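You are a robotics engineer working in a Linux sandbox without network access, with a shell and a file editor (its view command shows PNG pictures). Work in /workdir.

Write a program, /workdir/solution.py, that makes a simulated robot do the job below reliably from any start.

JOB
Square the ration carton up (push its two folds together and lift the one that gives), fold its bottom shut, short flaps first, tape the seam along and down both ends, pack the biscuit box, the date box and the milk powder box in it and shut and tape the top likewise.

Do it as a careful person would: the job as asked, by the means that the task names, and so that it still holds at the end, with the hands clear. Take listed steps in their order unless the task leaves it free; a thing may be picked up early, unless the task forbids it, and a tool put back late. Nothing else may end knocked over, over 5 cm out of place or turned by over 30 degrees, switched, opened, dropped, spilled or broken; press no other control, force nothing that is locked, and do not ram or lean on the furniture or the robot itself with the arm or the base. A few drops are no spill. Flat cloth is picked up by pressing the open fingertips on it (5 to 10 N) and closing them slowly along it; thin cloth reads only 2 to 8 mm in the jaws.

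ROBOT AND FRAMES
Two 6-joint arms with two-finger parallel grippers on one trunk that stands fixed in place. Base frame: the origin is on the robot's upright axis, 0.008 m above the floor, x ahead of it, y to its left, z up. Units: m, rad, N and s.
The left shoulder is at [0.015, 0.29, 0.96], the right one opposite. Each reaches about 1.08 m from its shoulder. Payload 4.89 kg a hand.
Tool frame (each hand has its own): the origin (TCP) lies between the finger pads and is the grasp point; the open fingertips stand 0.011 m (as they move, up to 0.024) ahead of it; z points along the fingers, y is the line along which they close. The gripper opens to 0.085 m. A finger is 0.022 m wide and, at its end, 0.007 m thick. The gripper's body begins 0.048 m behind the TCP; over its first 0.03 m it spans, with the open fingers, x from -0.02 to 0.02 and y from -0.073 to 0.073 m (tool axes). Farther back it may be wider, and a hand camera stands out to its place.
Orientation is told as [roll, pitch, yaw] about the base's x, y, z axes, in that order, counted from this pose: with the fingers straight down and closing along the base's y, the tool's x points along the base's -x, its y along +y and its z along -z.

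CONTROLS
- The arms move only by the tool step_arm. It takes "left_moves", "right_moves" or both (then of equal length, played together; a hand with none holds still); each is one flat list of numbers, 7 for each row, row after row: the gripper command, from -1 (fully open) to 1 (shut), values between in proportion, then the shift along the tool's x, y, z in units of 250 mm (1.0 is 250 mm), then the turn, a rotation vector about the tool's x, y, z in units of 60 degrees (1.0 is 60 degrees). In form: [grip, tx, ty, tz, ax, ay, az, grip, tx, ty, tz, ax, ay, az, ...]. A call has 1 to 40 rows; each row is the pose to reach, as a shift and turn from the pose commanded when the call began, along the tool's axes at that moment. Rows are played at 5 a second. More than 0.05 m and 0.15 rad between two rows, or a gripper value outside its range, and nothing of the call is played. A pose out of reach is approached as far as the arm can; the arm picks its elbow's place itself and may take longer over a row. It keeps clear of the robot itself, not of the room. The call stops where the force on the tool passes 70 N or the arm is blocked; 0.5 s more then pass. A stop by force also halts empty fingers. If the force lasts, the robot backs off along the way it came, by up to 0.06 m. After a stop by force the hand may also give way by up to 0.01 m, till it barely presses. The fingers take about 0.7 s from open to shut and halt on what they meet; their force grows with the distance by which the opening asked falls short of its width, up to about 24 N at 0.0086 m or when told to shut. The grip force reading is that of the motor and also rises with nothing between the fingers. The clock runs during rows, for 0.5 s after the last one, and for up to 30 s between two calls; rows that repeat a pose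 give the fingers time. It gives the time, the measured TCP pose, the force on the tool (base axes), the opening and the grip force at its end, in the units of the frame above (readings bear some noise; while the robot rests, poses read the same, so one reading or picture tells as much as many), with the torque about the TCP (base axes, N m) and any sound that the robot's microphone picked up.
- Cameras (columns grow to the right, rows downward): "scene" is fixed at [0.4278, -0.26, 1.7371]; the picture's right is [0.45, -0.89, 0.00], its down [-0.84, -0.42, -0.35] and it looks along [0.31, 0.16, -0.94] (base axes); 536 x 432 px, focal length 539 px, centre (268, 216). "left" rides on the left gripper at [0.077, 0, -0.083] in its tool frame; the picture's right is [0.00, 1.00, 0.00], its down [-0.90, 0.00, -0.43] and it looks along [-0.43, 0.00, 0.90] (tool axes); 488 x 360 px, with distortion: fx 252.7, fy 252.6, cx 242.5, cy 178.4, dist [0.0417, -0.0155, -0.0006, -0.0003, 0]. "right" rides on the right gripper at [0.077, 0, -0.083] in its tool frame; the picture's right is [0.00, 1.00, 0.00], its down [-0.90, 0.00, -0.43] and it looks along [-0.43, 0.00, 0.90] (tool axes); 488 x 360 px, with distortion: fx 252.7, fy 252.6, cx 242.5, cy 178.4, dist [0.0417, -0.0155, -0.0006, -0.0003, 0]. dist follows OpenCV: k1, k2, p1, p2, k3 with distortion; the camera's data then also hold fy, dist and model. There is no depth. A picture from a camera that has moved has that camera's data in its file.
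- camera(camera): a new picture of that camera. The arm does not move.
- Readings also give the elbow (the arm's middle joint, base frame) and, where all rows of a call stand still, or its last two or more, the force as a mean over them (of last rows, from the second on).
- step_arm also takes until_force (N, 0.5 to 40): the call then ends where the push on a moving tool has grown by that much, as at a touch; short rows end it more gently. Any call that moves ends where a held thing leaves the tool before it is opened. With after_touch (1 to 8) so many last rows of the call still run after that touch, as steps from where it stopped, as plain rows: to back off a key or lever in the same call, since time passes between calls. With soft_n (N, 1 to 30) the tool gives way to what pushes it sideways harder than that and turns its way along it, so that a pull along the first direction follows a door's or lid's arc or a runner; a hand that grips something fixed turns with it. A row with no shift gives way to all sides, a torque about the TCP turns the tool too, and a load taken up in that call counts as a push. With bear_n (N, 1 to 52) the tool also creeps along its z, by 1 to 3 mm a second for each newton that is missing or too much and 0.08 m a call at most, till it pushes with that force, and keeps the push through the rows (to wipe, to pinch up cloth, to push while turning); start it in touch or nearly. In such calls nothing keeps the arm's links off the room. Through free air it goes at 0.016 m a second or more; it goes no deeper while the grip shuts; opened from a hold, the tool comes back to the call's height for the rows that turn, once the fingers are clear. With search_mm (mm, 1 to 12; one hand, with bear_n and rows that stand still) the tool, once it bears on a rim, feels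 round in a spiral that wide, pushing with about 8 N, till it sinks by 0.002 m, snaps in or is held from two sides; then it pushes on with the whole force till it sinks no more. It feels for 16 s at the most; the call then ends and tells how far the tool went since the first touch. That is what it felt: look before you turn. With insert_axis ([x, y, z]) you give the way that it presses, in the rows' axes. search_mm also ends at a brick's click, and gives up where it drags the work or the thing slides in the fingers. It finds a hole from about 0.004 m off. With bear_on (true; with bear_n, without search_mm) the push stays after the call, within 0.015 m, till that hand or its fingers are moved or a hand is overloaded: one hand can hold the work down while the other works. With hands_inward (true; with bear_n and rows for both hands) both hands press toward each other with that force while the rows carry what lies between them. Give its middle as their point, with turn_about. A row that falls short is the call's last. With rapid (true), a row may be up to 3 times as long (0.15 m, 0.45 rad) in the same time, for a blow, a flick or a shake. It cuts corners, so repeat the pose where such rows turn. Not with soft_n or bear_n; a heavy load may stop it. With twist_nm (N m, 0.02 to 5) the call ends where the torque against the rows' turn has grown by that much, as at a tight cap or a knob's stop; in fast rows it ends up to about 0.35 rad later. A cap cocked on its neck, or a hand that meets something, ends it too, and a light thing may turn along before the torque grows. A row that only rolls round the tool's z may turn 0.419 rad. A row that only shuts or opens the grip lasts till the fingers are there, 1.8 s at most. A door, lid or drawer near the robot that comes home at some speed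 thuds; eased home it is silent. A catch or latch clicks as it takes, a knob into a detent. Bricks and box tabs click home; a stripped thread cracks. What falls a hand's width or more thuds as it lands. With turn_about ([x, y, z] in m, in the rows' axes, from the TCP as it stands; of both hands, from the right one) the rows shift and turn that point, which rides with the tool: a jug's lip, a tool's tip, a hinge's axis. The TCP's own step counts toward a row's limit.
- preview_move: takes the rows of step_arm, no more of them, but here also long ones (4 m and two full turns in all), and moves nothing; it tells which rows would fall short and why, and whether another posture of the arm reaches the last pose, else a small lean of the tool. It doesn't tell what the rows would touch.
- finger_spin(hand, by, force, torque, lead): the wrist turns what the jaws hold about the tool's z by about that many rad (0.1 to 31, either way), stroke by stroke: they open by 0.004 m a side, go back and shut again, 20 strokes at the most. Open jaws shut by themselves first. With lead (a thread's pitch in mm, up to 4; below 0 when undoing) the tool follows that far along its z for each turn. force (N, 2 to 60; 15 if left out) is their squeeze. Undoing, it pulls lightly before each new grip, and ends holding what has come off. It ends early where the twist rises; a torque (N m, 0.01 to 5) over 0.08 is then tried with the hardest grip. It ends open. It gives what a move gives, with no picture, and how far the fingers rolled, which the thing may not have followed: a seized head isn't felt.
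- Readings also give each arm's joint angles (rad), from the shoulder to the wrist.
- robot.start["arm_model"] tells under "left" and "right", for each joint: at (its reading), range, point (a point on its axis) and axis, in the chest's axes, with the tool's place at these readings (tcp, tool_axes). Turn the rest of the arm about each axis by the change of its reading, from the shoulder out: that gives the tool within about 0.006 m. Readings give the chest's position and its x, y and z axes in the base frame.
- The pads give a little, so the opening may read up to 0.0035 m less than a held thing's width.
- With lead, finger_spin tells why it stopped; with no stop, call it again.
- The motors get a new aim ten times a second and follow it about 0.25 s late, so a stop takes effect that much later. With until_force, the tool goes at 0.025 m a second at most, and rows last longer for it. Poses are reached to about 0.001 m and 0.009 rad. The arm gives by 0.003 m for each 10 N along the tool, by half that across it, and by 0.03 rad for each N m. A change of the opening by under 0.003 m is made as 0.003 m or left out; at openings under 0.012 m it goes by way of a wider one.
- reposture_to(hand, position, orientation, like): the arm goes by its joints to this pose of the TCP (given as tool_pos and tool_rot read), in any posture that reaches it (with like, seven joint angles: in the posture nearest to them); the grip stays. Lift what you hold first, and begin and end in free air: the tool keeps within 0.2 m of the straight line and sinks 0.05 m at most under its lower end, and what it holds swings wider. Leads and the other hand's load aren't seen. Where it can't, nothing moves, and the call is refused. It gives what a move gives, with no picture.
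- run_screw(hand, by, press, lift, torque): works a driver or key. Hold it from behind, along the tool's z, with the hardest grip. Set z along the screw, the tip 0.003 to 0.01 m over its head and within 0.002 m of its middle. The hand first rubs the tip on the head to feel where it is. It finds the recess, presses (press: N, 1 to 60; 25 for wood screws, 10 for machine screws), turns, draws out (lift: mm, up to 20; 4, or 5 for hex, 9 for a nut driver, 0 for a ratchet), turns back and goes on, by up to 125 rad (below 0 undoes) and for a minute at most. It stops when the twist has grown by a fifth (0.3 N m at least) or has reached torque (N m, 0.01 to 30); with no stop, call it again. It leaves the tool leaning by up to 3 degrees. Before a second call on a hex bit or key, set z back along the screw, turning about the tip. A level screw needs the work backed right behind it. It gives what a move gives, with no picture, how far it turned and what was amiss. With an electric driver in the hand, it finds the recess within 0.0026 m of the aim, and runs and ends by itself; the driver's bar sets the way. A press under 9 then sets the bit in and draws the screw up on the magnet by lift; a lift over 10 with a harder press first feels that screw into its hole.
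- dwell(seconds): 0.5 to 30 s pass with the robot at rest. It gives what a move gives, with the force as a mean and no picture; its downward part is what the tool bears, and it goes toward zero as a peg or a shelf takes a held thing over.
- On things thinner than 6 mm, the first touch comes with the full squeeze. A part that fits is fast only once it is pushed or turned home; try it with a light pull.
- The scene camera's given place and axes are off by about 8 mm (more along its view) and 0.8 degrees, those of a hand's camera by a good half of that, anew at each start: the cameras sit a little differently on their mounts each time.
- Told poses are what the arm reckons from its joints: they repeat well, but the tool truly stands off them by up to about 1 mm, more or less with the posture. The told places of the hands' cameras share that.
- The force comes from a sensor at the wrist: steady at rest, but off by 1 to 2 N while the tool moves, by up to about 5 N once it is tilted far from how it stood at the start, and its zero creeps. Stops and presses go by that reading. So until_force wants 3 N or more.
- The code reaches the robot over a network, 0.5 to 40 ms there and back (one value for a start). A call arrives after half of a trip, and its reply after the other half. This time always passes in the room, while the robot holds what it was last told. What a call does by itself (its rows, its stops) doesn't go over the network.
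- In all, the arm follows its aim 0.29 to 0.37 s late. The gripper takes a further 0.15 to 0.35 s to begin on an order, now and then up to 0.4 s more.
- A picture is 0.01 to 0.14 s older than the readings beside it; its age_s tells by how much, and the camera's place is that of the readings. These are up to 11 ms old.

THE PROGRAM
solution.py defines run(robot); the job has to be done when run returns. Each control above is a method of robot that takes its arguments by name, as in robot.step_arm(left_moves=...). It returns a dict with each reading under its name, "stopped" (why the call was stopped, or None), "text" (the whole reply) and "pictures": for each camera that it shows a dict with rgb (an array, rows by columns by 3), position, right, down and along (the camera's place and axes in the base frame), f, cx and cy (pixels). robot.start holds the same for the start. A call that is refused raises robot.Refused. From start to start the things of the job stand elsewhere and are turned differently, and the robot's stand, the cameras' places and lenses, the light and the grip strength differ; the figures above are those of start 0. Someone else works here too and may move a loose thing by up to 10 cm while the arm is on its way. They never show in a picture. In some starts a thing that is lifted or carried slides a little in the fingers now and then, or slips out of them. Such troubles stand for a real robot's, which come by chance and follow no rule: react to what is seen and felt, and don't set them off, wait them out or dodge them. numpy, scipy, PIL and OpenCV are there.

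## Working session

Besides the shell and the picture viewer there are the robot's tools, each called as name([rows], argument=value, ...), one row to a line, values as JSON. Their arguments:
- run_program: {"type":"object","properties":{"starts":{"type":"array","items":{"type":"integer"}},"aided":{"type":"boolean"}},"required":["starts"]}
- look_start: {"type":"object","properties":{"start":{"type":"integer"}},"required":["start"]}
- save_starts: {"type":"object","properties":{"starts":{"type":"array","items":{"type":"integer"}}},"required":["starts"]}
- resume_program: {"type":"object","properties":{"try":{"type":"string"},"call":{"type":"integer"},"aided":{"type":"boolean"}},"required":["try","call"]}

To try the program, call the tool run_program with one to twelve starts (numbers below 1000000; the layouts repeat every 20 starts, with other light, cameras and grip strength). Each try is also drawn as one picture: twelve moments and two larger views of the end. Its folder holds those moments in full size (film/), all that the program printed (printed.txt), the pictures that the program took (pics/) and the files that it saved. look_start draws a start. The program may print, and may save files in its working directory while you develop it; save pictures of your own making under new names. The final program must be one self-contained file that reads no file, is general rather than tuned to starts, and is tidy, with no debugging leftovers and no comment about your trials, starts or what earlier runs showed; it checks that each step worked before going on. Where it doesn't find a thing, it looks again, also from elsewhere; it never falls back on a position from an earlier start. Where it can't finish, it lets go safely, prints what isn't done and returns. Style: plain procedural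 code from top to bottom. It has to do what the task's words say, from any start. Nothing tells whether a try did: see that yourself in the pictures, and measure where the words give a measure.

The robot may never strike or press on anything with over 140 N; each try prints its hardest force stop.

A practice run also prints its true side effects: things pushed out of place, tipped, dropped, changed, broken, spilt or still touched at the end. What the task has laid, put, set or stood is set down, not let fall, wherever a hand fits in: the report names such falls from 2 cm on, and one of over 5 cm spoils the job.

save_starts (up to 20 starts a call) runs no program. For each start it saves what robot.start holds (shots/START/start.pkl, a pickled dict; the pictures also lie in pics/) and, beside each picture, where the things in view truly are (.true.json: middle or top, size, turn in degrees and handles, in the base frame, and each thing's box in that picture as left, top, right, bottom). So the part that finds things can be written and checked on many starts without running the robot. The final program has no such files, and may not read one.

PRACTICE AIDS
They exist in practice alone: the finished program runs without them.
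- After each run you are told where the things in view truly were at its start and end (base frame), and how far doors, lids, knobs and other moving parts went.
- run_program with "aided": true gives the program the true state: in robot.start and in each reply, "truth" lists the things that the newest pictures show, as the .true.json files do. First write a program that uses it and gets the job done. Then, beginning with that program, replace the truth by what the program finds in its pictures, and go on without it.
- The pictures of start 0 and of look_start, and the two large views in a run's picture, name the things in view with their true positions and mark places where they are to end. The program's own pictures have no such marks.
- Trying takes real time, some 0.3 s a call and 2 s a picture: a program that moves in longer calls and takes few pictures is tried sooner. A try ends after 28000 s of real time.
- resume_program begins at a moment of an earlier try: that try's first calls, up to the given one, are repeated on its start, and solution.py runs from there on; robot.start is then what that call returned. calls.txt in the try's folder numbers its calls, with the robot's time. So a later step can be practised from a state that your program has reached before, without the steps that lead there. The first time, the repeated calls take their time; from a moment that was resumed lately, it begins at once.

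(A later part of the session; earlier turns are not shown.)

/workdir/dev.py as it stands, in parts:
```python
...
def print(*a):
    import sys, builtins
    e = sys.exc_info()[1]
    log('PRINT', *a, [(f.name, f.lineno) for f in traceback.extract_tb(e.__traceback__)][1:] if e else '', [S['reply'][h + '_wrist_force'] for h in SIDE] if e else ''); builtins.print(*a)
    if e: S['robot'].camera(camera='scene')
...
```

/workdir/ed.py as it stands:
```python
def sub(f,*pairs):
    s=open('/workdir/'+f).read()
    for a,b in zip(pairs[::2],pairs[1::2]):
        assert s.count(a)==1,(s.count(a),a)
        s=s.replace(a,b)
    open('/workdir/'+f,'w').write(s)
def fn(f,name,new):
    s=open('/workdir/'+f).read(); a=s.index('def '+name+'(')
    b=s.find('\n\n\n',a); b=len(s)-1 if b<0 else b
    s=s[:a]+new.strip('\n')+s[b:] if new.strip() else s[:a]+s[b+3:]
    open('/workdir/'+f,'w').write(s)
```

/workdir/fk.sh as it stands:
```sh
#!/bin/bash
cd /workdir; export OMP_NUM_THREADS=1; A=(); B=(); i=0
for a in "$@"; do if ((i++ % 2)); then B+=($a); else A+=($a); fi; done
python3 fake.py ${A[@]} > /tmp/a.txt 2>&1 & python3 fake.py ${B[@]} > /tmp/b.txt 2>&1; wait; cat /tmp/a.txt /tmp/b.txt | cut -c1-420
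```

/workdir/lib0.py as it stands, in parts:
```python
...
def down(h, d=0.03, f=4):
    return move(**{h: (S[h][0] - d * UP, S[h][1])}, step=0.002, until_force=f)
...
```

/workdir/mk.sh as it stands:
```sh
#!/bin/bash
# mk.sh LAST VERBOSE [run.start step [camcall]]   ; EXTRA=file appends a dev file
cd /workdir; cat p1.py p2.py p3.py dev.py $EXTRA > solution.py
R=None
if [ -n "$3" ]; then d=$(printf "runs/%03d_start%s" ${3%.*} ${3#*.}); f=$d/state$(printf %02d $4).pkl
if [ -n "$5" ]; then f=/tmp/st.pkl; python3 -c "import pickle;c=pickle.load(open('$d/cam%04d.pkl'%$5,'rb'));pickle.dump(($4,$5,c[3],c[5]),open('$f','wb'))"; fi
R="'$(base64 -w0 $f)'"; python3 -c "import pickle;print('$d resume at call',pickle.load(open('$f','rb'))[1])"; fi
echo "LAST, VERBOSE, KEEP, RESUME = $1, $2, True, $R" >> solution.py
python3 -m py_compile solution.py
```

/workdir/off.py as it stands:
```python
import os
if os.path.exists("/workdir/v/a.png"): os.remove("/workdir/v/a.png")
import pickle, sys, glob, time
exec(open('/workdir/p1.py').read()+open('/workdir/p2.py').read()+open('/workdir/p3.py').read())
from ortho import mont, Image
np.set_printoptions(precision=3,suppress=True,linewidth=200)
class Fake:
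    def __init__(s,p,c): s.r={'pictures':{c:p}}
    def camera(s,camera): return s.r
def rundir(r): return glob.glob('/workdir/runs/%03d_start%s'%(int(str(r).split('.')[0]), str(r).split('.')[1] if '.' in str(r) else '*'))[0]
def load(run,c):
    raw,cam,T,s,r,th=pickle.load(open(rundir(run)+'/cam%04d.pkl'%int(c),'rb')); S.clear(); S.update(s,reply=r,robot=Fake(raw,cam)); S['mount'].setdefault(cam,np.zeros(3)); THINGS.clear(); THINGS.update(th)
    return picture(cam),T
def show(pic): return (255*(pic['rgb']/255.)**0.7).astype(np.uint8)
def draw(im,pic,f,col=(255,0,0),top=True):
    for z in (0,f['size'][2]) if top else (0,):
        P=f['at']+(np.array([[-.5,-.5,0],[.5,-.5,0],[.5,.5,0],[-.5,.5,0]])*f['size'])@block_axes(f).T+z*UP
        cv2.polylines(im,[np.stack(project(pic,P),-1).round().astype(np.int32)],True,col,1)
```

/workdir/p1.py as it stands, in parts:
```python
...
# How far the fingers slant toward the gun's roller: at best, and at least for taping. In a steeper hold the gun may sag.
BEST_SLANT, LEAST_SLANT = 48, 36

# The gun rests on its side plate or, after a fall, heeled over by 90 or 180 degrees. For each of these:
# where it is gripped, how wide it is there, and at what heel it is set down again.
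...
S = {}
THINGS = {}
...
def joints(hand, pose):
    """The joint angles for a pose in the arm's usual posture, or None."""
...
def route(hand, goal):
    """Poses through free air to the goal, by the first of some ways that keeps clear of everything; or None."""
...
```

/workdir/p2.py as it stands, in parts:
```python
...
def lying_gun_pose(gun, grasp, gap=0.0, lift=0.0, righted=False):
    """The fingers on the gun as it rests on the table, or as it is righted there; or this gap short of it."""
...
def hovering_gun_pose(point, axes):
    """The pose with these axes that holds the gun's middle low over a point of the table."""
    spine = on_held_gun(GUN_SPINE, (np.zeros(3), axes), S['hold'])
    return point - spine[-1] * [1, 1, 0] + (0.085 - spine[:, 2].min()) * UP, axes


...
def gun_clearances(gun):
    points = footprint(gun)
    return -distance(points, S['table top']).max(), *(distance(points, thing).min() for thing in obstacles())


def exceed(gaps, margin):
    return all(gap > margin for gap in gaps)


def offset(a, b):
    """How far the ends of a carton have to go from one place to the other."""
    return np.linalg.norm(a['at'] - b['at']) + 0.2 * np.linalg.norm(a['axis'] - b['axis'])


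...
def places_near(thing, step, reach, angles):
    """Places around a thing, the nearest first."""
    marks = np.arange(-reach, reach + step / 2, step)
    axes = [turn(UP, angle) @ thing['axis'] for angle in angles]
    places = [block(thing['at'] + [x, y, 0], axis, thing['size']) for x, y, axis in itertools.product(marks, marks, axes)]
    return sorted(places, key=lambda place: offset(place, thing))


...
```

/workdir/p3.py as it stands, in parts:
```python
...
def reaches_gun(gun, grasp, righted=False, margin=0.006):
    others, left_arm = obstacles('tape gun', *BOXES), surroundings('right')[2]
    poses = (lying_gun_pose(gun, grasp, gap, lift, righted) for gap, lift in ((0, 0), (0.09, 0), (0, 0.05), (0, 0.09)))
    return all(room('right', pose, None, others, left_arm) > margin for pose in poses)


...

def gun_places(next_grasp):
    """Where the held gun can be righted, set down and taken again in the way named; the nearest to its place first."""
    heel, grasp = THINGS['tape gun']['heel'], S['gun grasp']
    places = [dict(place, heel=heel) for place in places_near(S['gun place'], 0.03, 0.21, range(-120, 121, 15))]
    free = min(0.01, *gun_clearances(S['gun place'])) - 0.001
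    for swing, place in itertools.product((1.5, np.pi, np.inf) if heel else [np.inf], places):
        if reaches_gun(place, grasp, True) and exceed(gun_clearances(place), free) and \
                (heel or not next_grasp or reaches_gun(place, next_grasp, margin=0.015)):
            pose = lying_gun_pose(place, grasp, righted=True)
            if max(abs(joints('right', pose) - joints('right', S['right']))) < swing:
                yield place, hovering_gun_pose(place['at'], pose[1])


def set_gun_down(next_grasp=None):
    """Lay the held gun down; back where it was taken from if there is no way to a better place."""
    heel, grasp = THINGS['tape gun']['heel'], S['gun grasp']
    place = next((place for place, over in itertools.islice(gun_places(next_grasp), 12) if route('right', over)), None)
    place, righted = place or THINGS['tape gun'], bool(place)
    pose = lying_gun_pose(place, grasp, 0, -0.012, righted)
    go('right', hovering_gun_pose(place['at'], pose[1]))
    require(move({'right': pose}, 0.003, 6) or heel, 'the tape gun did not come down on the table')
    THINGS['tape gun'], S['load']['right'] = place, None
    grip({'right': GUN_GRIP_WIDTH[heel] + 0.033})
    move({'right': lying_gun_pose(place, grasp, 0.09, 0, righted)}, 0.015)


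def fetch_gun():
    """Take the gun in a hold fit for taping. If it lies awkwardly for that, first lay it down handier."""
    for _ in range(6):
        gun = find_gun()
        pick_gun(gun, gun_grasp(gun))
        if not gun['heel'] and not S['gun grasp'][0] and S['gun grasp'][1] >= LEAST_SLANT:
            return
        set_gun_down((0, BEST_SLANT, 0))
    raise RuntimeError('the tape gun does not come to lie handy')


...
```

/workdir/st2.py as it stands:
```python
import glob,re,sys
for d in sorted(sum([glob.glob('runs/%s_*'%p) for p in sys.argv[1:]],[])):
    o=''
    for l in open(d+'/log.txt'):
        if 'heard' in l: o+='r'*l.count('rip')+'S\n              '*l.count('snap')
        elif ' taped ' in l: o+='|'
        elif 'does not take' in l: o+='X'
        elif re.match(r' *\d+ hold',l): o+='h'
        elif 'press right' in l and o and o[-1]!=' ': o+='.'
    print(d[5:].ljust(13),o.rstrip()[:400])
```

```bash
cd /workdir && cat > e.py <<'EOF'
from ed import *
fn('p3.py','gun_places','''
def place_for_gun(righted, next_grasp):
    """The place nearest to its own where the held gun can be laid, and taken again in the way named; or None."""
    heel, grasp = THINGS['tape gun']['heel'], S['gun grasp']
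    places = [dict(place, heel=heel) for place in places_near(S['gun place'], 0.03, 0.21, range(-120, 121, 15))]
    free = min(0.01, *gun_clearances(S['gun place'])) - 0.001
    barred = []
    for swing, place in itertools.product((1.5, np.pi, np.inf) if heel else [np.inf], places):
        if all(offset(place, tried) > 0.07 for tried in barred) and reaches_gun(place, grasp, righted) and \\
                exceed(gun_clearances(place), free) and (not next_grasp or reaches_gun(place, next_grasp, margin=0.015)):
            pose = hovering_gun_pose(place['at'], lying_gun_pose(place, grasp, righted=righted)[1])
            angles = joints('right', pose)
            if angles is not None and max(abs(angles - joints('right', S['right']))) < swing and len(barred) < 8:
                if route('right', pose):
                    return place
                barred.append(place)
    return None
''')
sub('p3.py',"""    \"\"\"Lay the held gun down; back where it was taken from if there is no way to a better place.\"\"\"
""","""    \"\"\"Right the held gun and lay it down. Failing that, lay it as it is: at a handier place, or where it was.\"\"\"
""","""    place = next((place for place, over in itertools.islice(gun_places(next_grasp), 12) if route('right', over)), None)
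    place, righted = place or THINGS['tape gun'], bool(place)
""","""    place = place_for_gun(True, not heel and next_grasp)
    righted = bool(place)
    place = place or place_for_gun(False, BEST_GRASP) or THINGS['tape gun']
""","set_gun_down((0, BEST_SLANT, 0))","set_gun_down(BEST_GRASP)")
sub('p1.py',"BEST_SLANT, LEAST_SLANT = 48, 36\n","BEST_SLANT, LEAST_SLANT = 48, 36\nBEST_GRASP = (0, BEST_SLANT, 0)\n")
EOF
python3 e.py; cat > t.py <<'EOF'
from off import *
def f(n):
    t=time.time(); a=place_for_gun(True,None); b=a or place_for_gun(False,BEST_GRASP); print(n,bool(a),b and offset(b,S['gun place']),'%.0fs'%(time.time()-t))
for n in sorted(glob.glob('v/np*.pkl')):
    s,th=pickle.load(open(n,'rb')); S.clear(); S.update(s); THINGS.clear(); THINGS.update(th); f(n)
load('66.49',272); f(49)
EOF
python3 t.py; ./mk.sh 10 1 66.57 9
```

```text
v/np64.42.pkl True 0.1192925162130144 6s
v/np64.43.pkl False 0.282842712474619 11s
v/np64.45.pkl False 0.22999999999999998 13s
v/np66.40.pkl False None 150s
v/np66.57.pkl False None 94s
49 True 0.13352761804100832 6s
runs/066_start57 resume at call 237
```

resume_program(try="runs/066_start57", call=237, aided=true)

```text
start 57: the program ran to its end; ended at 884 s after 160 calls; force stops 0; side effects: none; picture: runs/068_start57/film.png
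truly, at the start (base frame, m): ration carton middle [0.458, -0.173, 0.744], turned -100.0 degrees; biscuit box middle [0.374, 0.062, 0.76], turned -117.0 degrees; ration carton inside top [0.414, -0.165, 0.831], turned -100.0 degrees; date box middle [0.492, 0.021, 0.758], turned 146.0 degrees; milk powder box middle [0.568, 0.163, 0.762], turned -175.0 degrees; ration carton back top flap middle [0.521, -0.357, 0.754], turned to 0.0 degrees (shut 90.0, open 0.0); ration carton back wall middle [0.428, -0.34, 0.754], turned to 178.0 degrees (shut 90.0, open 0.0); leaflet middle [0.775, -0.236, 0.875], turned -113.0 degrees; ration carton front top flap middle [0.55, -0.189, 0.744], turned to 0.0 degrees (shut 90.0, open 0.0); ration carton back bottom flap middle [0.336, -0.324, 0.754], turned to 0.0 degrees (shut 90.0, open 0.0); red tape gun middle [0.469, -0.664, 0.771], turned 19.0 degrees; ration carton left top flap middle [0.552, -0.154, 0.751], turned to 0.0 degrees (shut 90.0, open 0.0); ration carton left wall middle [0.464, -0.138, 0.751], turned to 2.0 degrees (shut 90.0, open 0.0); ration carton left bottom flap middle [0.375, -0.123, 0.751], turned to 0.0 degrees (shut 90.0, open 0.0); ration carton front bottom flap middle [0.365, -0.157, 0.744], turned to 0.0 degrees (shut 90.0, open 0.0)
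truly, at the end (base frame, m): ration carton middle [0.496, -0.065, 0.879], turned -20.0 degrees; biscuit box middle [0.896, 0.203, 0.76], turned -117.0 degrees; ration carton inside top [0.525, 0.017, 0.923], turned -20.0 degrees; date box middle [0.773, 0.12, 0.758], turned 146.0 degrees; milk powder box middle [0.509, 0.243, 0.762], turned -175.0 degrees; red tape gun middle [0.47, -0.663, 0.771], turned 20.0 degrees
truly, parts that move: ration carton back top flap turns from 90 (shut) to 0 (open) degrees: 0 at the start, 0 to 2.8 on the way, 1.9 at the end; ration carton back wall turns from 90 (shut) to 0 (open) degrees: 178 at the start, 46.2 to 178 on the way, 90.2 at the end; ration carton front top flap turns from 90 (shut) to 0 (open) degrees: 0 at the start, -1.6 to 0.2 on the way, -0.7 at the end; ration carton back bottom flap turns from 90 (shut) to 0 (open) degrees: 0 at the start, 0 to 90.3 on the way, 90.2 at the end; ration carton left top flap turns from 90 (shut) to 0 (open) degrees: 0 at the start, 0 to 0 on the way, -0 at the end; ration carton left wall turns from 90 (shut) to 0 (open) degrees: 2 at the start, 2 to 133.8 on the way, 89.8 at the end; ration carton left bottom flap turns from 90 (shut) to 0 (open) degrees: 0 at the start, -0.3 to 93.5 on the way, 90 at the end; ration carton front bottom flap turns from 90 (shut) to 0 (open) degrees: 0 at the start, 0 to 90.3 on the way, 90.1 at the end
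The carton is packed and taped.
```

```bash
cd /workdir; grep -E " hold [N(]|PRINT" runs/068*/log.txt | cut -c1-120; python3 st2.py 068
```

```text
 246 hold (40, 0.006) TRUE 47.7 0.0034 [ 0.03  -0.018  0.037] 0 20.0
 251 hold (40, 0.006) TRUE 47.5 0.0028 [ 0.03  -0.017  0.037] 90 160.0
 275 hold (40, 0.006) TRUE 48.0 0.0035 [ 0.029 -0.017  0.037] 90 158.0
 317 hold (41, 0.004) TRUE 47.9 0.0028 [ 0.03  -0.017  0.037] 90 161.0
 352 hold (41, 0.004) TRUE 47.7 0.0029 [ 0.03  -0.016  0.037] 90 -21.0
 365 hold (41, 0.004) TRUE 47.1 0.0024 [ 0.031 -0.016  0.037] 90 -21.0
 394 PRINT The carton is packed and taped.  
068_start57   hhr.r..r..|hr..r..r..r..r..r.|hr..r..r..r..r..r.|hr..hr..r.|S
```

```bash
cd /workdir && sed -i 's/^SEED, COUNT = .*/SEED, COUNT = 3, 10/' x_drop.py && EXTRA=x_drop.py ./mk.sh 10 1 66.49 9 266
```

```text
runs/066_start49 resume at call 266
```

resume_program(try="runs/066_start49", call=266)

```text
start 49: the program ran to its end; ended at 3139 s after 1092 calls; force stops 0; side effects: ration gun on the floor; picture: runs/069_start49/film.png
truly, at the start (base frame, m): ration carton middle [0.619, -0.134, 0.735], turned -102.0 degrees; biscuit box middle [0.488, 0.112, 0.752], turned 99.0 degrees; ration carton inside top [0.575, -0.124, 0.822], turned -102.0 degrees; date box middle [0.608, 0.091, 0.75], turned 45.0 degrees; milk powder box middle [0.774, 0.101, 0.754], turned 170.0 degrees; ration carton back wall middle [0.582, -0.3, 0.745], turned to 178.0 degrees (shut 90.0, open 0.0); ration carton back bottom flap middle [0.491, -0.28, 0.745], turned to 0.0 degrees (shut 90.0, open 0.0); ration carton back top flap middle [0.674, -0.32, 0.745], turned to 0.0 degrees (shut 90.0, open 0.0); ration carton front bottom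 flap middle [0.527, -0.114, 0.735], turned to 0.0 degrees (shut 90.0, open 0.0); ration carton left wall middle [0.626, -0.1, 0.742], turned to 2.0 degrees (shut 90.0, open 0.0); ration carton left bottom flap middle [0.538, -0.08, 0.742], turned to 0.0 degrees (shut 90.0, open 0.0); ration carton front top flap middle [0.71, -0.154, 0.735], turned to 0.0 degrees (shut 90.0, open 0.0); ration carton left top flap middle [0.714, -0.119, 0.742], turned to 0.0 degrees (shut 90.0, open 0.0)
truly, at the end (base frame, m): ration carton middle [0.535, -0.045, 0.87], turned -18.0 degrees; biscuit box middle [0.768, 0.312, 0.752], turned 99.0 degrees; ration carton inside top [0.563, 0.038, 0.915], turned -18.0 degrees; date box middle [0.568, 0.251, 0.75], turned 45.0 degrees; milk powder box middle [0.814, 0.162, 0.754], turned 171.0 degrees
truly, parts that move: ration carton back wall turns from 90 (shut) to 0 (open) degrees: 178 at the start, 46.3 to 178 on the way, 91.4 at the end; ration carton back bottom flap turns from 90 (shut) to 0 (open) degrees: 0 at the start, 0 to 90.3 on the way, 90.2 at the end; ration carton back top flap turns from 90 (shut) to 0 (open) degrees: 0 at the start, -0.2 to 2.5 on the way, 1.7 at the end; ration carton front bottom flap turns from 90 (shut) to 0 (open) degrees: 0 at the start, 0 to 90.3 on the way, 90.1 at the end; ration carton left wall turns from 90 (shut) to 0 (open) degrees: 2 at the start, 2 to 133.7 on the way, 88.6 at the end; ration carton left bottom flap turns from 90 (shut) to 0 (open) degrees: 0 at the start, -1.2 to 93 on the way, 89.9 at the end; ration carton front top flap turns from 90 (shut) to 0 (open) degrees: 0 at the start, -1.8 to 0.6 on the way, 0.4 at the end; ration carton left top flap turns from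 90 (shut) to 0 (open) degrees: 0 at the start, 0 to 0 on the way, -0 at the end
Trying again, since the tape gun slipped out of the fingers
Trying again, since the tape gun is nowhere to be seen
Trying again, since the tape gun is nowhere to be seen
Trying again, since the tape gun is nowhere to be seen
Trying again, since the tape gun is nowhere to be seen
Trying again, since the tape gun is nowhere to be seen
Trying again, since the tape gun is nowhere to be seen
Trying again, since the tape gun is nowhere to be seen
Trying again, since the tape gun is nowhere to be seen
Trying again, since the tape gun is nowhere to be seen
Trying again, since the tape gun is nowhere to be seen
Trying again, since the tape gun is nowhere to be seen
Stopped, since the tape gun is nowhere to be seen. Not done: laying the tape gun down, tipping the carton on its end, standing it upright, bringing it within reach, packing the biscuit box, packing the date box, packing the milk powder box, shutting the top, taping the top, putting the tape gun back.
```

```bash
cd /workdir; grep -E "pick gun|PRINT|DROP|RECOV|REACH|STOP" runs/069*/log.txt | grep -v "left the tool" | cut -c1-130; python3 st2.py 069
```

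```text
 268 pick gun (0, 48, 0) heel 180
 282 pick gun (0, 48, 0) heel 90
 296 pick gun (0, 48, 0) heel 0
 433 pick gun (0, 48, 0) heel 0
 441 DROP 5 56 [ 0.759 -0.534  0.995] up in gun [-0.014 -0.044  0.999]
 451 pick gun (0, 48, 0) heel 90
 464 pick gun (0, 48, 4) heel 0
 477 RECOVERED 0
 481 pick gun (0, 48, 0) heel 0
 495 DROP 31 57 [ 0.633 -0.331  1.12 ] up in gun [-0.306 -0.627  0.716]
 518 pick gun (0, 44, 4) heel 90
 532 pick gun (0, 48, 0) heel 0
 548 RECOVERED 1
 553 pick gun (0, 48, 0) heel 0
 570 pick gun (0, 48, 0) heel 0
 583 RECOVERED 2
 587 pick gun (0, 48, 0) heel 0
 602 DROP 50 57 [ 0.758 -0.543  0.99 ] up in gun [-0.  0.  1.]
 616 pick gun (0, 48, -8) heel 180
 622 PRINT Trying again, since the tape gun slipped out of the fingers [('put_gun_back', 1170), ('set_gun_down', 1148), ('go', 392
 631 pick gun (0, 48, 0) heel 180
 649 pick gun (0, 48, 0) heel 90
 665 pick gun (0, 48, 4) heel 0
 678 RECOVERED 3
 681 pick gun (0, 48, 0) heel 0
 689 DROP 3 55 [ 0.759 -0.545  0.961] up in gun [-0.  0.  1.]
 702 pick gun (0, 48, 0) heel 180
 718 pick gun (0, 48, 0) heel 90
 733 pick gun (0, 48, 0) heel 0
 747 RECOVERED 4
 750 pick gun (0, 48, 0) heel 0
 772 pick gun (0, 36, -8) heel 180
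 789 pick gun (0, 48, 0) heel 90
 803 pick gun (0, 48, 0) heel 0
 816 RECOVERED 5
 821 pick gun (0, 48, 0) heel 0
 829 DROP 0 56 [ 0.759 -0.544  0.866] up in gun [-0.  0.  1.]
 841 pick gun (0, 48, 0) heel 90
 856 pick gun (0, 48, 0) heel 180
 872 pick gun (0, 48, 0) heel 90
 887 pick gun (0, 48, 4) heel 0
 902 RECOVERED 6
 906 pick gun (0, 48, 0) heel 0
 930 pick gun (0, -8, 8) heel 0
 945 RECOVERED 7
 950 pick gun (0, 48, 0) heel 0
 959 DROP 18 55 [ 0.774 -0.406  1.032] up in gun [-0.246 -0.456  0.855]
 970 pick gun (0, 48, 0) heel 0
 985 RECOVERED 8
 990 pick gun (0, 48, 0) heel 0
1005 DROP 40 57 [ 0.704 -0.45   1.104] up in gun [-0.078 -0.322  0.944]
1026 PRINT Trying again, since the tape gun is nowhere to be seen [('put_gun_back', 1171), ('look_at', 899), ('search', 879), ('re
1045 PRINT Trying again, since the tape gun is nowhere to be seen [('put_gun_back', 1171), ('look_at', 899), ('search', 879), ('re
1065 PRINT Trying again, since the tape gun is nowhere to be seen [('put_gun_back', 1171), ('look_at', 899), ('search', 879), ('re
1085 PRINT Trying again, since the tape gun is nowhere to be seen [('put_gun_back', 1171), ('look_at', 899), ('search', 879), ('re
1105 PRINT Trying again, since the tape gun is nowhere to be seen [('put_gun_back', 1171), ('look_at', 899), ('search', 879), ('re
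1125 PRINT Trying again, since the tape gun is nowhere to be seen [('put_gun_back', 1171), ('look_at', 899), ('search', 879), ('re
1190 PRINT Trying again, since the tape gun is nowhere to be seen [('put_gun_back', 1171), ('look_at', 899), ('search', 879), ('re
1226 PRINT Trying again, since the tape gun is nowhere to be seen [('put_gun_back', 1171), ('look_at', 899), ('search', 879), ('re
1275 PRINT Trying again, since the tape gun is nowhere to be seen [('put_gun_back', 1171), ('look_at', 899), ('search', 879), ('re
1312 PRINT Trying again, since the tape gun is nowhere to be seen [('put_gun_back', 1171), ('look_at', 899), ('search', 879), ('re
1335 PRINT Trying again, since the tape gun is nowhere to be seen [('put_gun_back', 1171), ('look_at', 899), ('search', 879), ('re
1355 PRINT Stopped, since the tape gun is nowhere to be seen. Not done: laying the tape gun down, tipping the carton on its end, s
069_start49   hhr.r..r..|hr..r..r..r..r..r.|hr..r..r..r..r..r.|hr..hr..r.|S
              hhhhhhhhhhhhhhhhhhh
```

```bash
cd /workdir && ./fk.sh 7 18 5 13 | cut -c1-150 | sed 's/{s.*parks/parks/' && ./mk.sh 99 1 && for i in 1 2 3; do cp p$i.py p$i.bak; done; tail -1 solution.py
```

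```text
7 parks: 2, gun: [(0, 20, 0)@0.00, (0, 48, 0)@0.14, (0, 48, 0)@0.11, (0, 20, 0)@0.11]} t=993 
      stand (-0.005, 'put_gun_back:1170/set_gun_down:1149')
5 parks: 2, gun: [(0, 40, 4)@0.00, (0, 40, 4)@0.00]} t=914 cpu=31 
      leaflet (0.001, 'tip_carton:1339/tip_over:1320')
18 parks: 2, gun: [(0, 32, -8)@0.00, (0, 48, 0)@0.08, (0, 48, 0)@0.07, (0, 32, -8)@0.07]} t=9
13 parks: 3, gun: [(0, 48, 0)@0.00, (0, 48, 0)@0.00]} t=982 cpu=37 
      back leftsquare_up (-0.195, 'square_up:1296/look_at_walls:1249/go:392') 
      back leftshut_flaps (-0.219, 'shut_flaps:1386')
LAST, VERBOSE, KEEP, RESUME = 99, 1, True, None
```

run_program(starts=[98,69,75,77,41,48,59,65,64,73])

```text
start 98: the program ran to its end; ended at 1531 s after 690 calls; force stops 0; side effects: none; picture: runs/070_start98/film.png
truly, at the start (base frame, m): ration carton middle [0.474, -0.043, 0.747], turned -90.0 degrees; biscuit box middle [0.426, 0.159, 0.763], turned -143.0 degrees; ration carton inside top [0.43, -0.043, 0.834], turned -90.0 degrees; date box middle [0.552, 0.279, 0.761], turned -138.0 degrees; milk powder box middle [0.695, 0.204, 0.765], turned 22.0 degrees; ration carton back top flap middle [0.569, -0.213, 0.757], turned to 0.0 degrees (shut 90.0, open 0.0); ration carton back wall middle [0.475, -0.213, 0.757], turned to 178.0 degrees (shut 90.0, open 0.0); ration carton front top flap middle [0.568, -0.043, 0.747], turned to 0.0 degrees (shut 90.0, open 0.0); ration carton left top flap middle [0.564, -0.008, 0.754], turned to 0.0 degrees (shut 90.0, open 0.0); ration carton left wall middle [0.474, -0.008, 0.754], turned to 2.0 degrees (shut 90.0, open 0.0); leaflet middle [0.868, -0.127, 0.878], turned -90.0 degrees; ration carton back bottom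 flap middle [0.381, -0.213, 0.757], turned to 0.0 degrees (shut 90.0, open 0.0); ration carton front bottom flap middle [0.381, -0.044, 0.747], turned to 0.0 degrees (shut 90.0, open 0.0); ration carton left bottom flap middle [0.384, -0.008, 0.754], turned to 0.0 degrees (shut 90.0, open 0.0); red tape gun middle [0.505, -0.484, 0.774], turned 10.0 degrees
truly, at the end (base frame, m): ration carton middle [0.494, -0.072, 0.797], turned 159.0 degrees; milk powder box middle [0.519, 0.003, 0.769], turned -111.0 degrees; red tape gun middle [0.504, -0.482, 0.774], turned 14.0 degrees
truly, parts that move: ration carton back top flap turns from 90 (shut) to 0 (open) degrees: 0 at the start, 0 to 90.3 on the way, 90.2 at the end; ration carton back wall turns from 90 (shut) to 0 (open) degrees: 178 at the start, 47 to 178 on the way, 90.7 at the end; ration carton front top flap turns from 90 (shut) to 0 (open) degrees: 0 at the start, -1.5 to 90.3 on the way, 90.2 at the end; ration carton left top flap turns from 90 (shut) to 0 (open) degrees: 0 at the start, 0 to 91.9 on the way, 90 at the end; ration carton left wall turns from 90 (shut) to 0 (open) degrees: 2 at the start, 2 to 133 on the way, 89.3 at the end; ration carton back bottom flap turns from 90 (shut) to 0 (open) degrees: 0 at the start, 0 to 90.3 on the way, 90 at the end; ration carton front bottom flap turns from 90 (shut) to 0 (open) degrees: 0 at the start, 0 to 90.3 on the way, 90 at the end; ration carton left bottom flap turns from 90 (shut) to 0 (open) degrees: 0 at the start, -0.2 to 92.9 on the way, 89.7 at the end
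Trying again, since the biscuit box seems to have been moved
The carton is packed and taped.

start 69: the program ran to its end; ended at 1448 s after 661 calls; force stops 0; side effects: none; picture: runs/070_start69/film.png
truly, at the start (base frame, m): ration carton middle [0.619, -0.134, 0.737], turned -102.0 degrees; biscuit box middle [0.488, 0.112, 0.754], turned 99.0 degrees; ration carton inside top [0.575, -0.124, 0.824], turned -102.0 degrees; date box middle [0.608, 0.091, 0.752], turned 45.0 degrees; milk powder box middle [0.774, 0.101, 0.756], turned 170.0 degrees; ration carton back bottom flap middle [0.491, -0.28, 0.747], turned to 0.0 degrees (shut 90.0, open 0.0); ration carton back wall middle [0.582, -0.3, 0.747], turned to 178.0 degrees (shut 90.0, open 0.0); ration carton front bottom flap middle [0.527, -0.114, 0.737], turned to 0.0 degrees (shut 90.0, open 0.0); ration carton left bottom flap middle [0.538, -0.08, 0.744], turned to 0.0 degrees (shut 90.0, open 0.0); ration carton back top flap middle [0.674, -0.32, 0.747], turned to 0.0 degrees (shut 90.0, open 0.0); ration carton left wall middle [0.626, -0.1, 0.744], turned to 2.0 degrees (shut 90.0, open 0.0); ration carton front top flap middle [0.71, -0.154, 0.737], turned to 0.0 degrees (shut 90.0, open 0.0); ration carton left top flap middle [0.714, -0.119, 0.744], turned to 0.0 degrees (shut 90.0, open 0.0)
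truly, at the end (base frame, m): ration carton middle [0.536, -0.028, 0.788], turned 159.0 degrees; milk powder box middle [0.559, 0.046, 0.759], turned 68.0 degrees
truly, parts that move: ration carton back bottom flap turns from 90 (shut) to 0 (open) degrees: 0 at the start, 0 to 90.3 on the way, 90 at the end; ration carton back wall turns from 90 (shut) to 0 (open) degrees: 178 at the start, 49.7 to 178 on the way, 90.8 at the end; ration carton front bottom flap turns from 90 (shut) to 0 (open) degrees: 0 at the start, -0.3 to 90.3 on the way, 90 at the end; ration carton left bottom flap turns from 90 (shut) to 0 (open) degrees: 0 at the start, -0.2 to 92.2 on the way, 89.7 at the end; ration carton back top flap turns from 90 (shut) to 0 (open) degrees: 0 at the start, 0 to 90.3 on the way, 90.2 at the end; ration carton left wall turns from 90 (shut) to 0 (open) degrees: 2 at the start, 2 to 130.3 on the way, 89.2 at the end; ration carton front top flap turns from 90 (shut) to 0 (open) degrees: 0 at the start, -0.8 to 90.3 on the way, 90.2 at the end; ration carton left top flap turns from 90 (shut) to 0 (open) degrees: 0 at the start, 0 to 92.2 on the way, 90 at the end
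Trying again, since the date box slipped out of the fingers
Trying again, since the biscuit box slipped out of the fingers
The carton is packed and taped.

start 75: the program ran to its end; ended at 1522 s after 691 calls; force stops 0; side effects: none; picture: runs/070_start75/film.png
truly, at the start (base frame, m): ration carton middle [0.506, -0.181, 0.746], turned -88.0 degrees; biscuit box middle [0.526, 0.068, 0.762], turned 23.0 degrees; ration carton inside top [0.461, -0.182, 0.833], turned -88.0 degrees; date box middle [0.464, 0.219, 0.76], turned -50.0 degrees; milk powder box middle [0.666, 0.105, 0.764], turned 178.0 degrees; ration carton back wall middle [0.512, -0.351, 0.756], turned to 178.0 degrees (shut 90.0, open 0.0); ration carton back top flap middle [0.605, -0.347, 0.756], turned to 0.0 degrees (shut 90.0, open 0.0); ration carton back bottom flap middle [0.418, -0.354, 0.756], turned to 0.0 degrees (shut 90.0, open 0.0); ration carton front top flap middle [0.599, -0.177, 0.746], turned to 0.0 degrees (shut 90.0, open 0.0); red tape gun middle [0.685, -0.51, 0.773], turned 16.0 degrees; ration carton left wall middle [0.504, -0.146, 0.753], turned to 2.0 degrees (shut 90.0, open 0.0); ration carton left top flap middle [0.594, -0.142, 0.753], turned to 0.0 degrees (shut 90.0, open 0.0); ration carton front bottom flap middle [0.412, -0.184, 0.746], turned to 0.0 degrees (shut 90.0, open 0.0); ration carton left bottom flap middle [0.414, -0.149, 0.753], turned to 0.0 degrees (shut 90.0, open 0.0); leaflet middle [0.82, -0.158, 0.877], turned -76.0 degrees
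truly, at the end (base frame, m): ration carton middle [0.466, -0.079, 0.797], turned 151.0 degrees; milk powder box middle [0.505, -0.013, 0.768], turned 61.0 degrees
truly, parts that move: ration carton back wall turns from 90 (shut) to 0 (open) degrees: 178 at the start, 46.8 to 178 on the way, 89.7 at the end; ration carton back top flap turns from 90 (shut) to 0 (open) degrees: 0 at the start, 0 to 90.3 on the way, 90.2 at the end; ration carton back bottom flap turns from 90 (shut) to 0 (open) degrees: 0 at the start, 0 to 90.3 on the way, 90 at the end; ration carton front top flap turns from 90 (shut) to 0 (open) degrees: 0 at the start, -1.3 to 90.3 on the way, 90.2 at the end; ration carton left wall turns from 90 (shut) to 0 (open) degrees: 2 at the start, 2 to 133.2 on the way, 90.3 at the end; ration carton left top flap turns from 90 (shut) to 0 (open) degrees: 0 at the start, 0 to 92.8 on the way, 90 at the end; ration carton front bottom flap turns from 90 (shut) to 0 (open) degrees: 0 at the start, 0 to 90.3 on the way, 90 at the end; ration carton left bottom flap turns from 90 (shut) to 0 (open) degrees: 0 at the start, -1.2 to 92.6 on the way, 89.7 at the end
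Trying again, since the fingers met something on their way
Trying again, since the biscuit box slipped out of the fingers
Trying again, since the biscuit box slipped out of the fingers
The carton is packed and taped.

start 77: the program ran to its end; ended at 1491 s after 687 calls; force stops 0; side effects: none; picture: runs/070_start77/film.png
truly, at the start (base frame, m): ration carton middle [0.458, -0.173, 0.743], turned -100.0 degrees; biscuit box middle [0.374, 0.062, 0.759], turned -117.0 degrees; ration carton inside top [0.414, -0.165, 0.83], turned -100.0 degrees; date box middle [0.492, 0.021, 0.757], turned 146.0 degrees; milk powder box middle [0.568, 0.163, 0.761], turned -175.0 degrees; ration carton back top flap middle [0.521, -0.357, 0.753], turned to 0.0 degrees (shut 90.0, open 0.0); leaflet middle [0.775, -0.236, 0.874], turned -113.0 degrees; ration carton back wall middle [0.428, -0.34, 0.753], turned to 178.0 degrees (shut 90.0, open 0.0); ration carton front top flap middle [0.55, -0.189, 0.743], turned to 0.0 degrees (shut 90.0, open 0.0); ration carton left top flap middle [0.552, -0.154, 0.75], turned to 0.0 degrees (shut 90.0, open 0.0); ration carton back bottom flap middle [0.336, -0.324, 0.753], turned to 0.0 degrees (shut 90.0, open 0.0); ration carton left wall middle [0.464, -0.138, 0.75], turned to 2.0 degrees (shut 90.0, open 0.0); red tape gun middle [0.469, -0.664, 0.77], turned 19.0 degrees; ration carton front bottom flap middle [0.365, -0.157, 0.743], turned to 0.0 degrees (shut 90.0, open 0.0); ration carton left bottom flap middle [0.375, -0.123, 0.75], turned to 0.0 degrees (shut 90.0, open 0.0)
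truly, at the end (base frame, m): ration carton middle [0.499, -0.069, 0.794], turned 160.0 degrees; milk powder box middle [0.524, 0.004, 0.765], turned 70.0 degrees; red tape gun middle [0.471, -0.664, 0.77], turned 20.0 degrees
truly, parts that move: ration carton back top flap turns from 90 (shut) to 0 (open) degrees: 0 at the start, 0 to 90.3 on the way, 90.2 at the end; ration carton back wall turns from 90 (shut) to 0 (open) degrees: 178 at the start, 46.6 to 178 on the way, 91.4 at the end; ration carton front top flap turns from 90 (shut) to 0 (open) degrees: 0 at the start, -0.6 to 90.3 on the way, 90.2 at the end; ration carton left top flap turns from 90 (shut) to 0 (open) degrees: 0 at the start, 0 to 92.7 on the way, 90 at the end; ration carton back bottom flap turns from 90 (shut) to 0 (open) degrees: 0 at the start, 0 to 90.3 on the way, 90 at the end; ration carton left wall turns from 90 (shut) to 0 (open) degrees: 2 at the start, 2 to 133.4 on the way, 88.6 at the end; ration carton front bottom flap turns from 90 (shut) to 0 (open) degrees: 0 at the start, 0 to 90.3 on the way, 90 at the end; ration carton left bottom flap turns from 90 (shut) to 0 (open) degrees: 0 at the start, 0 to 92.7 on the way, 89.7 at the end
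Trying again, since the tape gun slipped out of the fingers
Trying again, since the tape gun slipped out of the fingers
The carton is packed and taped.

start 41: the program ran to its end; ended at 1478 s after 673 calls; force stops 0; side effects: none; picture: runs/070_start41/film.png
truly, at the start (base frame, m): ration carton middle [0.427, -0.284, 0.749], turned -101.0 degrees; biscuit box middle [0.395, 0.052, 0.765], turned -140.0 degrees; ration carton inside top [0.383, -0.276, 0.835], turned -101.0 degrees; date box middle [0.401, -0.076, 0.763], turned -157.0 degrees; milk powder box middle [0.624, -0.037, 0.767], turned 108.0 degrees; ration carton back top flap middle [0.487, -0.469, 0.758], turned to 0.0 degrees (shut 90.0, open 0.0); ration carton back wall middle [0.395, -0.451, 0.758], turned to 178.0 degrees (shut 90.0, open 0.0); red tape gun middle [0.372, -0.723, 0.776], turned -1.0 degrees; ration carton left top flap middle [0.522, -0.267, 0.755], turned to 0.0 degrees (shut 90.0, open 0.0); ration carton left wall middle [0.434, -0.25, 0.755], turned to 2.0 degrees (shut 90.0, open 0.0); leaflet middle [0.797, -0.443, 0.879], turned -101.0 degrees; ration carton back bottom flap middle [0.303, -0.433, 0.758], turned to 0.0 degrees (shut 90.0, open 0.0); ration carton front top flap middle [0.519, -0.302, 0.749], turned to 0.0 degrees (shut 90.0, open 0.0); ration carton left bottom flap middle [0.345, -0.233, 0.755], turned to 0.0 degrees (shut 90.0, open 0.0); ration carton front bottom flap middle [0.335, -0.267, 0.749], turned to 0.0 degrees (shut 90.0, open 0.0)
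truly, at the end (base frame, m): ration carton middle [0.504, -0.066, 0.799], turned 162.0 degrees; milk powder box middle [0.53, 0.008, 0.77], turned 72.0 degrees
truly, parts that move: ration carton back top flap turns from 90 (shut) to 0 (open) degrees: 0 at the start, 0 to 90.3 on the way, 90.3 at the end; ration carton back wall turns from 90 (shut) to 0 (open) degrees: 178 at the start, 48.5 to 178 on the way, 89.7 at the end; ration carton left top flap turns from 90 (shut) to 0 (open) degrees: 0 at the start, 0 to 92.1 on the way, 90 at the end; ration carton left wall turns from 90 (shut) to 0 (open) degrees: 2 at the start, 2 to 131.5 on the way, 90.3 at the end; ration carton back bottom flap turns from 90 (shut) to 0 (open) degrees: 0 at the start, 0 to 90.3 on the way, 90 at the end; ration carton front top flap turns from 90 (shut) to 0 (open) degrees: 0 at the start, -1 to 90.3 on the way, 90.1 at the end; ration carton left bottom flap turns from 90 (shut) to 0 (open) degrees: 0 at the start, -0.5 to 92.5 on the way, 89.7 at the end; ration carton front bottom flap turns from 90 (shut) to 0 (open) degrees: 0 at the start, 0 to 90.3 on the way, 90 at the end
The carton is packed and taped.

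start 48: the program ran to its end; ended at 1530 s after 674 calls; force stops 0; side effects: none; picture: runs/070_start48/film.png
truly, at the start (base frame, m): ration carton middle [0.582, -0.187, 0.738], turned -78.0 degrees; biscuit box middle [0.5, 0.028, 0.755], turned -14.0 degrees; ration carton inside top [0.539, -0.196, 0.825], turned -78.0 degrees; date box middle [0.443, 0.165, 0.753], turned -122.0 degrees; milk powder box middle [0.61, 0.197, 0.757], turned -108.0 degrees; ration carton back top flap middle [0.708, -0.334, 0.748], turned to 0.0 degrees (shut 90.0, open 0.0); ration carton back wall middle [0.616, -0.353, 0.748], turned to 178.0 degrees (shut 90.0, open 0.0); leaflet middle [0.865, -0.297, 0.869], turned -86.0 degrees; ration carton back bottom flap middle [0.524, -0.372, 0.748], turned to 0.0 degrees (shut 90.0, open 0.0); ration carton front top flap middle [0.674, -0.168, 0.738], turned to 0.0 degrees (shut 90.0, open 0.0); ration carton left top flap middle [0.663, -0.134, 0.745], turned to 0.0 degrees (shut 90.0, open 0.0); ration carton left wall middle [0.575, -0.152, 0.745], turned to 2.0 degrees (shut 90.0, open 0.0); ration carton front bottom flap middle [0.49, -0.206, 0.738], turned to 0.0 degrees (shut 90.0, open 0.0); ration carton left bottom flap middle [0.487, -0.17, 0.745], turned to 0.0 degrees (shut 90.0, open 0.0); red tape gun middle [0.722, -0.601, 0.766], turned 6.0 degrees
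truly, at the end (base frame, m): ration carton middle [0.493, -0.061, 0.789], turned 160.0 degrees; milk powder box middle [0.521, 0.013, 0.76], turned -110.0 degrees
truly, parts that move: ration carton back top flap turns from 90 (shut) to 0 (open) degrees: 0 at the start, 0 to 90.3 on the way, 90.3 at the end; ration carton back wall turns from 90 (shut) to 0 (open) degrees: 178 at the start, 47.9 to 178 on the way, 88.6 at the end; ration carton back bottom flap turns from 90 (shut) to 0 (open) degrees: 0 at the start, 0 to 90.3 on the way, 90 at the end; ration carton front top flap turns from 90 (shut) to 0 (open) degrees: 0 at the start, -0.7 to 90.3 on the way, 90.1 at the end; ration carton left top flap turns from 90 (shut) to 0 (open) degrees: 0 at the start, 0 to 92.9 on the way, 90 at the end; ration carton left wall turns from 90 (shut) to 0 (open) degrees: 2 at the start, 2 to 132.1 on the way, 91.4 at the end; ration carton front bottom flap turns from 90 (shut) to 0 (open) degrees: 0 at the start, 0 to 90.3 on the way, 90 at the end; ration carton left bottom flap turns from 90 (shut) to 0 (open) degrees: 0 at the start, 0 to 93.1 on the way, 89.7 at the end
Trying again, since the milk powder box slipped out of the fingers
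The carton is packed and taped.

start 59: the program ran to its end; ended at 1592 s after 719 calls; force stops 0; side effects: none; picture: runs/070_start59/film.png
truly, at the start (base frame, m): ration carton middle [0.485, -0.18, 0.752], turned -104.0 degrees; biscuit box middle [0.372, 0.06, 0.768], turned -104.0 degrees; ration carton inside top [0.442, -0.169, 0.838], turned -104.0 degrees; date box middle [0.528, 0.031, 0.766], turned -130.0 degrees; milk powder box middle [0.654, 0.195, 0.77], turned -179.0 degrees; leaflet middle [0.826, -0.333, 0.882], turned -105.0 degrees; ration carton back top flap middle [0.534, -0.368, 0.761], turned to 0.0 degrees (shut 90.0, open 0.0); ration carton front top flap middle [0.576, -0.203, 0.752], turned to 0.0 degrees (shut 90.0, open 0.0); ration carton back wall middle [0.443, -0.345, 0.761], turned to 178.0 degrees (shut 90.0, open 0.0); ration carton left top flap middle [0.581, -0.168, 0.758], turned to 0.0 degrees (shut 90.0, open 0.0); ration carton left wall middle [0.493, -0.146, 0.758], turned to 2.0 degrees (shut 90.0, open 0.0); ration carton back bottom flap middle [0.352, -0.322, 0.761], turned to 0.0 degrees (shut 90.0, open 0.0); ration carton front bottom flap middle [0.394, -0.157, 0.752], turned to 0.0 degrees (shut 90.0, open 0.0); ration carton left bottom flap middle [0.406, -0.124, 0.758], turned to 0.0 degrees (shut 90.0, open 0.0); red tape gun middle [0.494, -0.686, 0.779], turned 26.0 degrees
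truly, at the end (base frame, m): ration carton middle [0.503, -0.072, 0.802], turned 163.0 degrees; milk powder box middle [0.525, 0.003, 0.773], turned 72.0 degrees; red tape gun middle [0.494, -0.686, 0.779], turned 27.0 degrees
truly, parts that move: ration carton back top flap turns from 90 (shut) to 0 (open) degrees: 0 at the start, 0 to 90.3 on the way, 90.2 at the end; ration carton front top flap turns from 90 (shut) to 0 (open) degrees: 0 at the start, -1 to 90.3 on the way, 90.1 at the end; ration carton back wall turns from 90 (shut) to 0 (open) degrees: 178 at the start, 47.8 to 178 on the way, 90.9 at the end; ration carton left top flap turns from 90 (shut) to 0 (open) degrees: 0 at the start, 0 to 93 on the way, 90 at the end; ration carton left wall turns from 90 (shut) to 0 (open) degrees: 2 at the start, 2 to 132.2 on the way, 89.1 at the end; ration carton back bottom flap turns from 90 (shut) to 0 (open) degrees: 0 at the start, 0 to 90.3 on the way, 90 at the end; ration carton front bottom flap turns from 90 (shut) to 0 (open) degrees: 0 at the start, -0.2 to 90.3 on the way, 90 at the end; ration carton left bottom flap turns from 90 (shut) to 0 (open) degrees: 0 at the start, -0.8 to 92.2 on the way, 89.7 at the end
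Trying again, since the date box slipped out of the fingers
Trying again, since the date box slipped out of the fingers
The carton is packed and taped.

start 65: the program ran to its end; ended at 1436 s after 679 calls; force stops 0; side effects: none; picture: runs/070_start65/film.png
truly, at the start (base frame, m): biscuit box middle [0.435, 0.238, 0.76], turned -172.0 degrees; ration carton inside top [0.435, -0.119, 0.831], turned -88.0 degrees; date box middle [0.376, 0.088, 0.758], turned 76.0 degrees; milk powder box middle [0.591, 0.187, 0.762], turned 45.0 degrees; ration carton back wall middle [0.487, -0.287, 0.754], turned to 178.0 degrees (shut 90.0, open 0.0); ration carton back top flap middle [0.581, -0.283, 0.754], turned to 0.0 degrees (shut 90.0, open 0.0); ration carton front top flap middle [0.573, -0.113, 0.744], turned to 0.0 degrees (shut 90.0, open 0.0); ration carton left wall middle [0.478, -0.082, 0.751], turned to 2.0 degrees (shut 90.0, open 0.0); ration carton left top flap middle [0.568, -0.079, 0.751], turned to 0.0 degrees (shut 90.0, open 0.0); ration carton back bottom flap middle [0.393, -0.291, 0.754], turned to 0.0 degrees (shut 90.0, open 0.0); ration carton front bottom flap middle [0.386, -0.121, 0.744], turned to 0.0 degrees (shut 90.0, open 0.0); ration carton left bottom flap middle [0.388, -0.086, 0.751], turned to 0.0 degrees (shut 90.0, open 0.0); leaflet middle [0.812, -0.056, 0.875], turned -85.0 degrees; red tape gun middle [0.548, -0.479, 0.771], turned 16.0 degrees
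truly, at the end (base frame, m): ration carton middle [0.49, -0.128, 0.795], turned 171.0 degrees; milk powder box middle [0.497, -0.051, 0.766], turned -100.0 degrees
truly, parts that move: ration carton back wall turns from 90 (shut) to 0 (open) degrees: 178 at the start, 47.5 to 178 on the way, 91.1 at the end; ration carton back top flap turns from 90 (shut) to 0 (open) degrees: 0 at the start, 0 to 90.3 on the way, 90.2 at the end; ration carton front top flap turns from 90 (shut) to 0 (open) degrees: 0 at the start, -1.4 to 90.3 on the way, 90.2 at the end; ration carton left wall turns from 90 (shut) to 0 (open) degrees: 2 at the start, 2 to 132.5 on the way, 88.9 at the end; ration carton left top flap turns from 90 (shut) to 0 (open) degrees: 0 at the start, 0 to 93.3 on the way, 90 at the end; ration carton back bottom flap turns from 90 (shut) to 0 (open) degrees: 0 at the start, 0 to 90.3 on the way, 90 at the end; ration carton front bottom flap turns from 90 (shut) to 0 (open) degrees: 0 at the start, 0 to 90.3 on the way, 90 at the end; ration carton left bottom flap turns from 90 (shut) to 0 (open) degrees: 0 at the start, 0 to 93.1 on the way, 89.7 at the end
Trying again, since the milk powder box slipped out of the fingers
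Trying again, since the milk powder box slipped out of the fingers
The carton is packed and taped.

start 64: the program ran to its end; ended at 1484 s after 708 calls; force stops 0; side effects: none; picture: runs/070_start64/film.png
truly, at the start (base frame, m): biscuit box middle [0.472, 0.186, 0.75], turned 33.0 degrees; ration carton inside top [0.299, -0.043, 0.82], turned -84.0 degrees; date box middle [0.519, 0.054, 0.748], turned -174.0 degrees; milk powder box middle [0.625, 0.173, 0.752], turned -28.0 degrees; leaflet middle [0.779, -0.187, 0.864], turned -86.0 degrees; ration carton back top flap middle [0.454, -0.199, 0.743], turned to 0.0 degrees (shut 90.0, open 0.0); red tape gun middle [0.472, -0.533, 0.761], turned 16.0 degrees; ration carton back wall middle [0.36, -0.208, 0.743], turned to 178.0 degrees (shut 90.0, open 0.0); ration carton front top flap middle [0.437, -0.03, 0.733], turned to 0.0 degrees (shut 90.0, open 0.0)
truly, at the end (base frame, m): ration carton middle [0.453, -0.069, 0.784], turned 144.0 degrees; milk powder box middle [0.496, -0.008, 0.755], turned -126.0 degrees; red tape gun middle [0.469, -0.528, 0.761], turned 25.0 degrees
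truly, parts that move: ration carton back top flap turns from 90 (shut) to 0 (open) degrees: 0 at the start, 0 to 90.3 on the way, 90.2 at the end; ration carton back wall turns from 90 (shut) to 0 (open) degrees: 178 at the start, 49.8 to 178 on the way, 90.8 at the end; ration carton front top flap turns from 90 (shut) to 0 (open) degrees: 0 at the start, -1 to 90.3 on the way, 90.1 at the end; ration carton right top flap turns from 90 (shut) to 0 (open) degrees: -0 at the start, -0 to 91.9 on the way, 90 at the end; ration carton left top flap turns from 90 (shut) to 0 (open) degrees: 0 at the start, 0 to 91.7 on the way, 90 at the end; ration carton right wall turns from 90 (shut) to 0 (open) degrees: 2 at the start, 2 to 90.3 on the way, 89.2 at the end; ration carton left wall turns from 90 (shut) to 0 (open) degrees: 2 at the start, 2 to 130.2 on the way, 89.2 at the end; ration carton back bottom flap turns from 90 (shut) to 0 (open) degrees: 0 at the start, 0 to 90.3 on the way, 90 at the end
Trying again, since the date box seems to have been moved
Trying again, since the fingers met something on their way
Trying again, since the tape gun slipped out of the fingers
Trying again, since the tape gun slipped out of the fingers
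The carton is packed and taped.

start 73: the program ran to its end; ended at 1390 s after 647 calls; force stops 0; side effects: none; picture: runs/070_start73/film.png
truly, at the start (base frame, m): ration carton middle [0.42, -0.162, 0.737], turned -102.0 degrees; biscuit box middle [0.428, 0.173, 0.753], turned -135.0 degrees; ration carton inside top [0.377, -0.152, 0.823], turned -102.0 degrees; date box middle [0.458, 0.03, 0.751], turned 146.0 degrees; milk powder box middle [0.609, 0.201, 0.755], turned 28.0 degrees; ration carton back top flap middle [0.476, -0.347, 0.746], turned to 0.0 degrees (shut 90.0, open 0.0); leaflet middle [0.72, -0.188, 0.868], turned -85.0 degrees; ration carton back wall middle [0.384, -0.328, 0.746], turned to 178.0 degrees (shut 90.0, open 0.0); ration carton front top flap middle [0.512, -0.181, 0.737], turned to 0.0 degrees (shut 90.0, open 0.0); ration carton left top flap middle [0.515, -0.146, 0.744], turned to 0.0 degrees (shut 90.0, open 0.0); ration carton left wall middle [0.427, -0.127, 0.744], turned to 2.0 degrees (shut 90.0, open 0.0); ration carton back bottom flap middle [0.293, -0.308, 0.746], turned to 0.0 degrees (shut 90.0, open 0.0); red tape gun middle [0.41, -0.661, 0.764], turned 21.0 degrees; ration carton front bottom flap middle [0.328, -0.142, 0.737], turned to 0.0 degrees (shut 90.0, open 0.0); ration carton left bottom flap middle [0.34, -0.108, 0.744], turned to 0.0 degrees (shut 90.0, open 0.0)
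truly, at the end (base frame, m): ration carton middle [0.391, -0.079, 0.787], turned 140.0 degrees; milk powder box middle [0.44, -0.018, 0.758], turned -129.0 degrees; red tape gun middle [0.412, -0.661, 0.764], turned 22.0 degrees
truly, parts that move: ration carton back top flap turns from 90 (shut) to 0 (open) degrees: 0 at the start, 0 to 90.3 on the way, 90.2 at the end; ration carton back wall turns from 90 (shut) to 0 (open) degrees: 178 at the start, 50.1 to 178 on the way, 91.7 at the end; ration carton front top flap turns from 90 (shut) to 0 (open) degrees: 0 at the start, -1.6 to 90.3 on the way, 90.1 at the end; ration carton left top flap turns from 90 (shut) to 0 (open) degrees: 0 at the start, 0 to 92.2 on the way, 90 at the end; ration carton left wall turns from 90 (shut) to 0 (open) degrees: 2 at the start, 2 to 129.9 on the way, 88.3 at the end; ration carton back bottom flap turns from 90 (shut) to 0 (open) degrees: 0 at the start, 0 to 90.3 on the way, 90 at the end; ration carton front bottom flap turns from 90 (shut) to 0 (open) degrees: 0 at the start, -0.5 to 90.3 on the way, 90 at the end; ration carton left bottom flap turns from 90 (shut) to 0 (open) degrees: 0 at the start, 0 to 93.1 on the way, 89.7 at the end
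Trying again, since the milk powder box slipped out of the fingers
Trying again, since the date box slipped out of the fingers
The carton is packed and taped.
```

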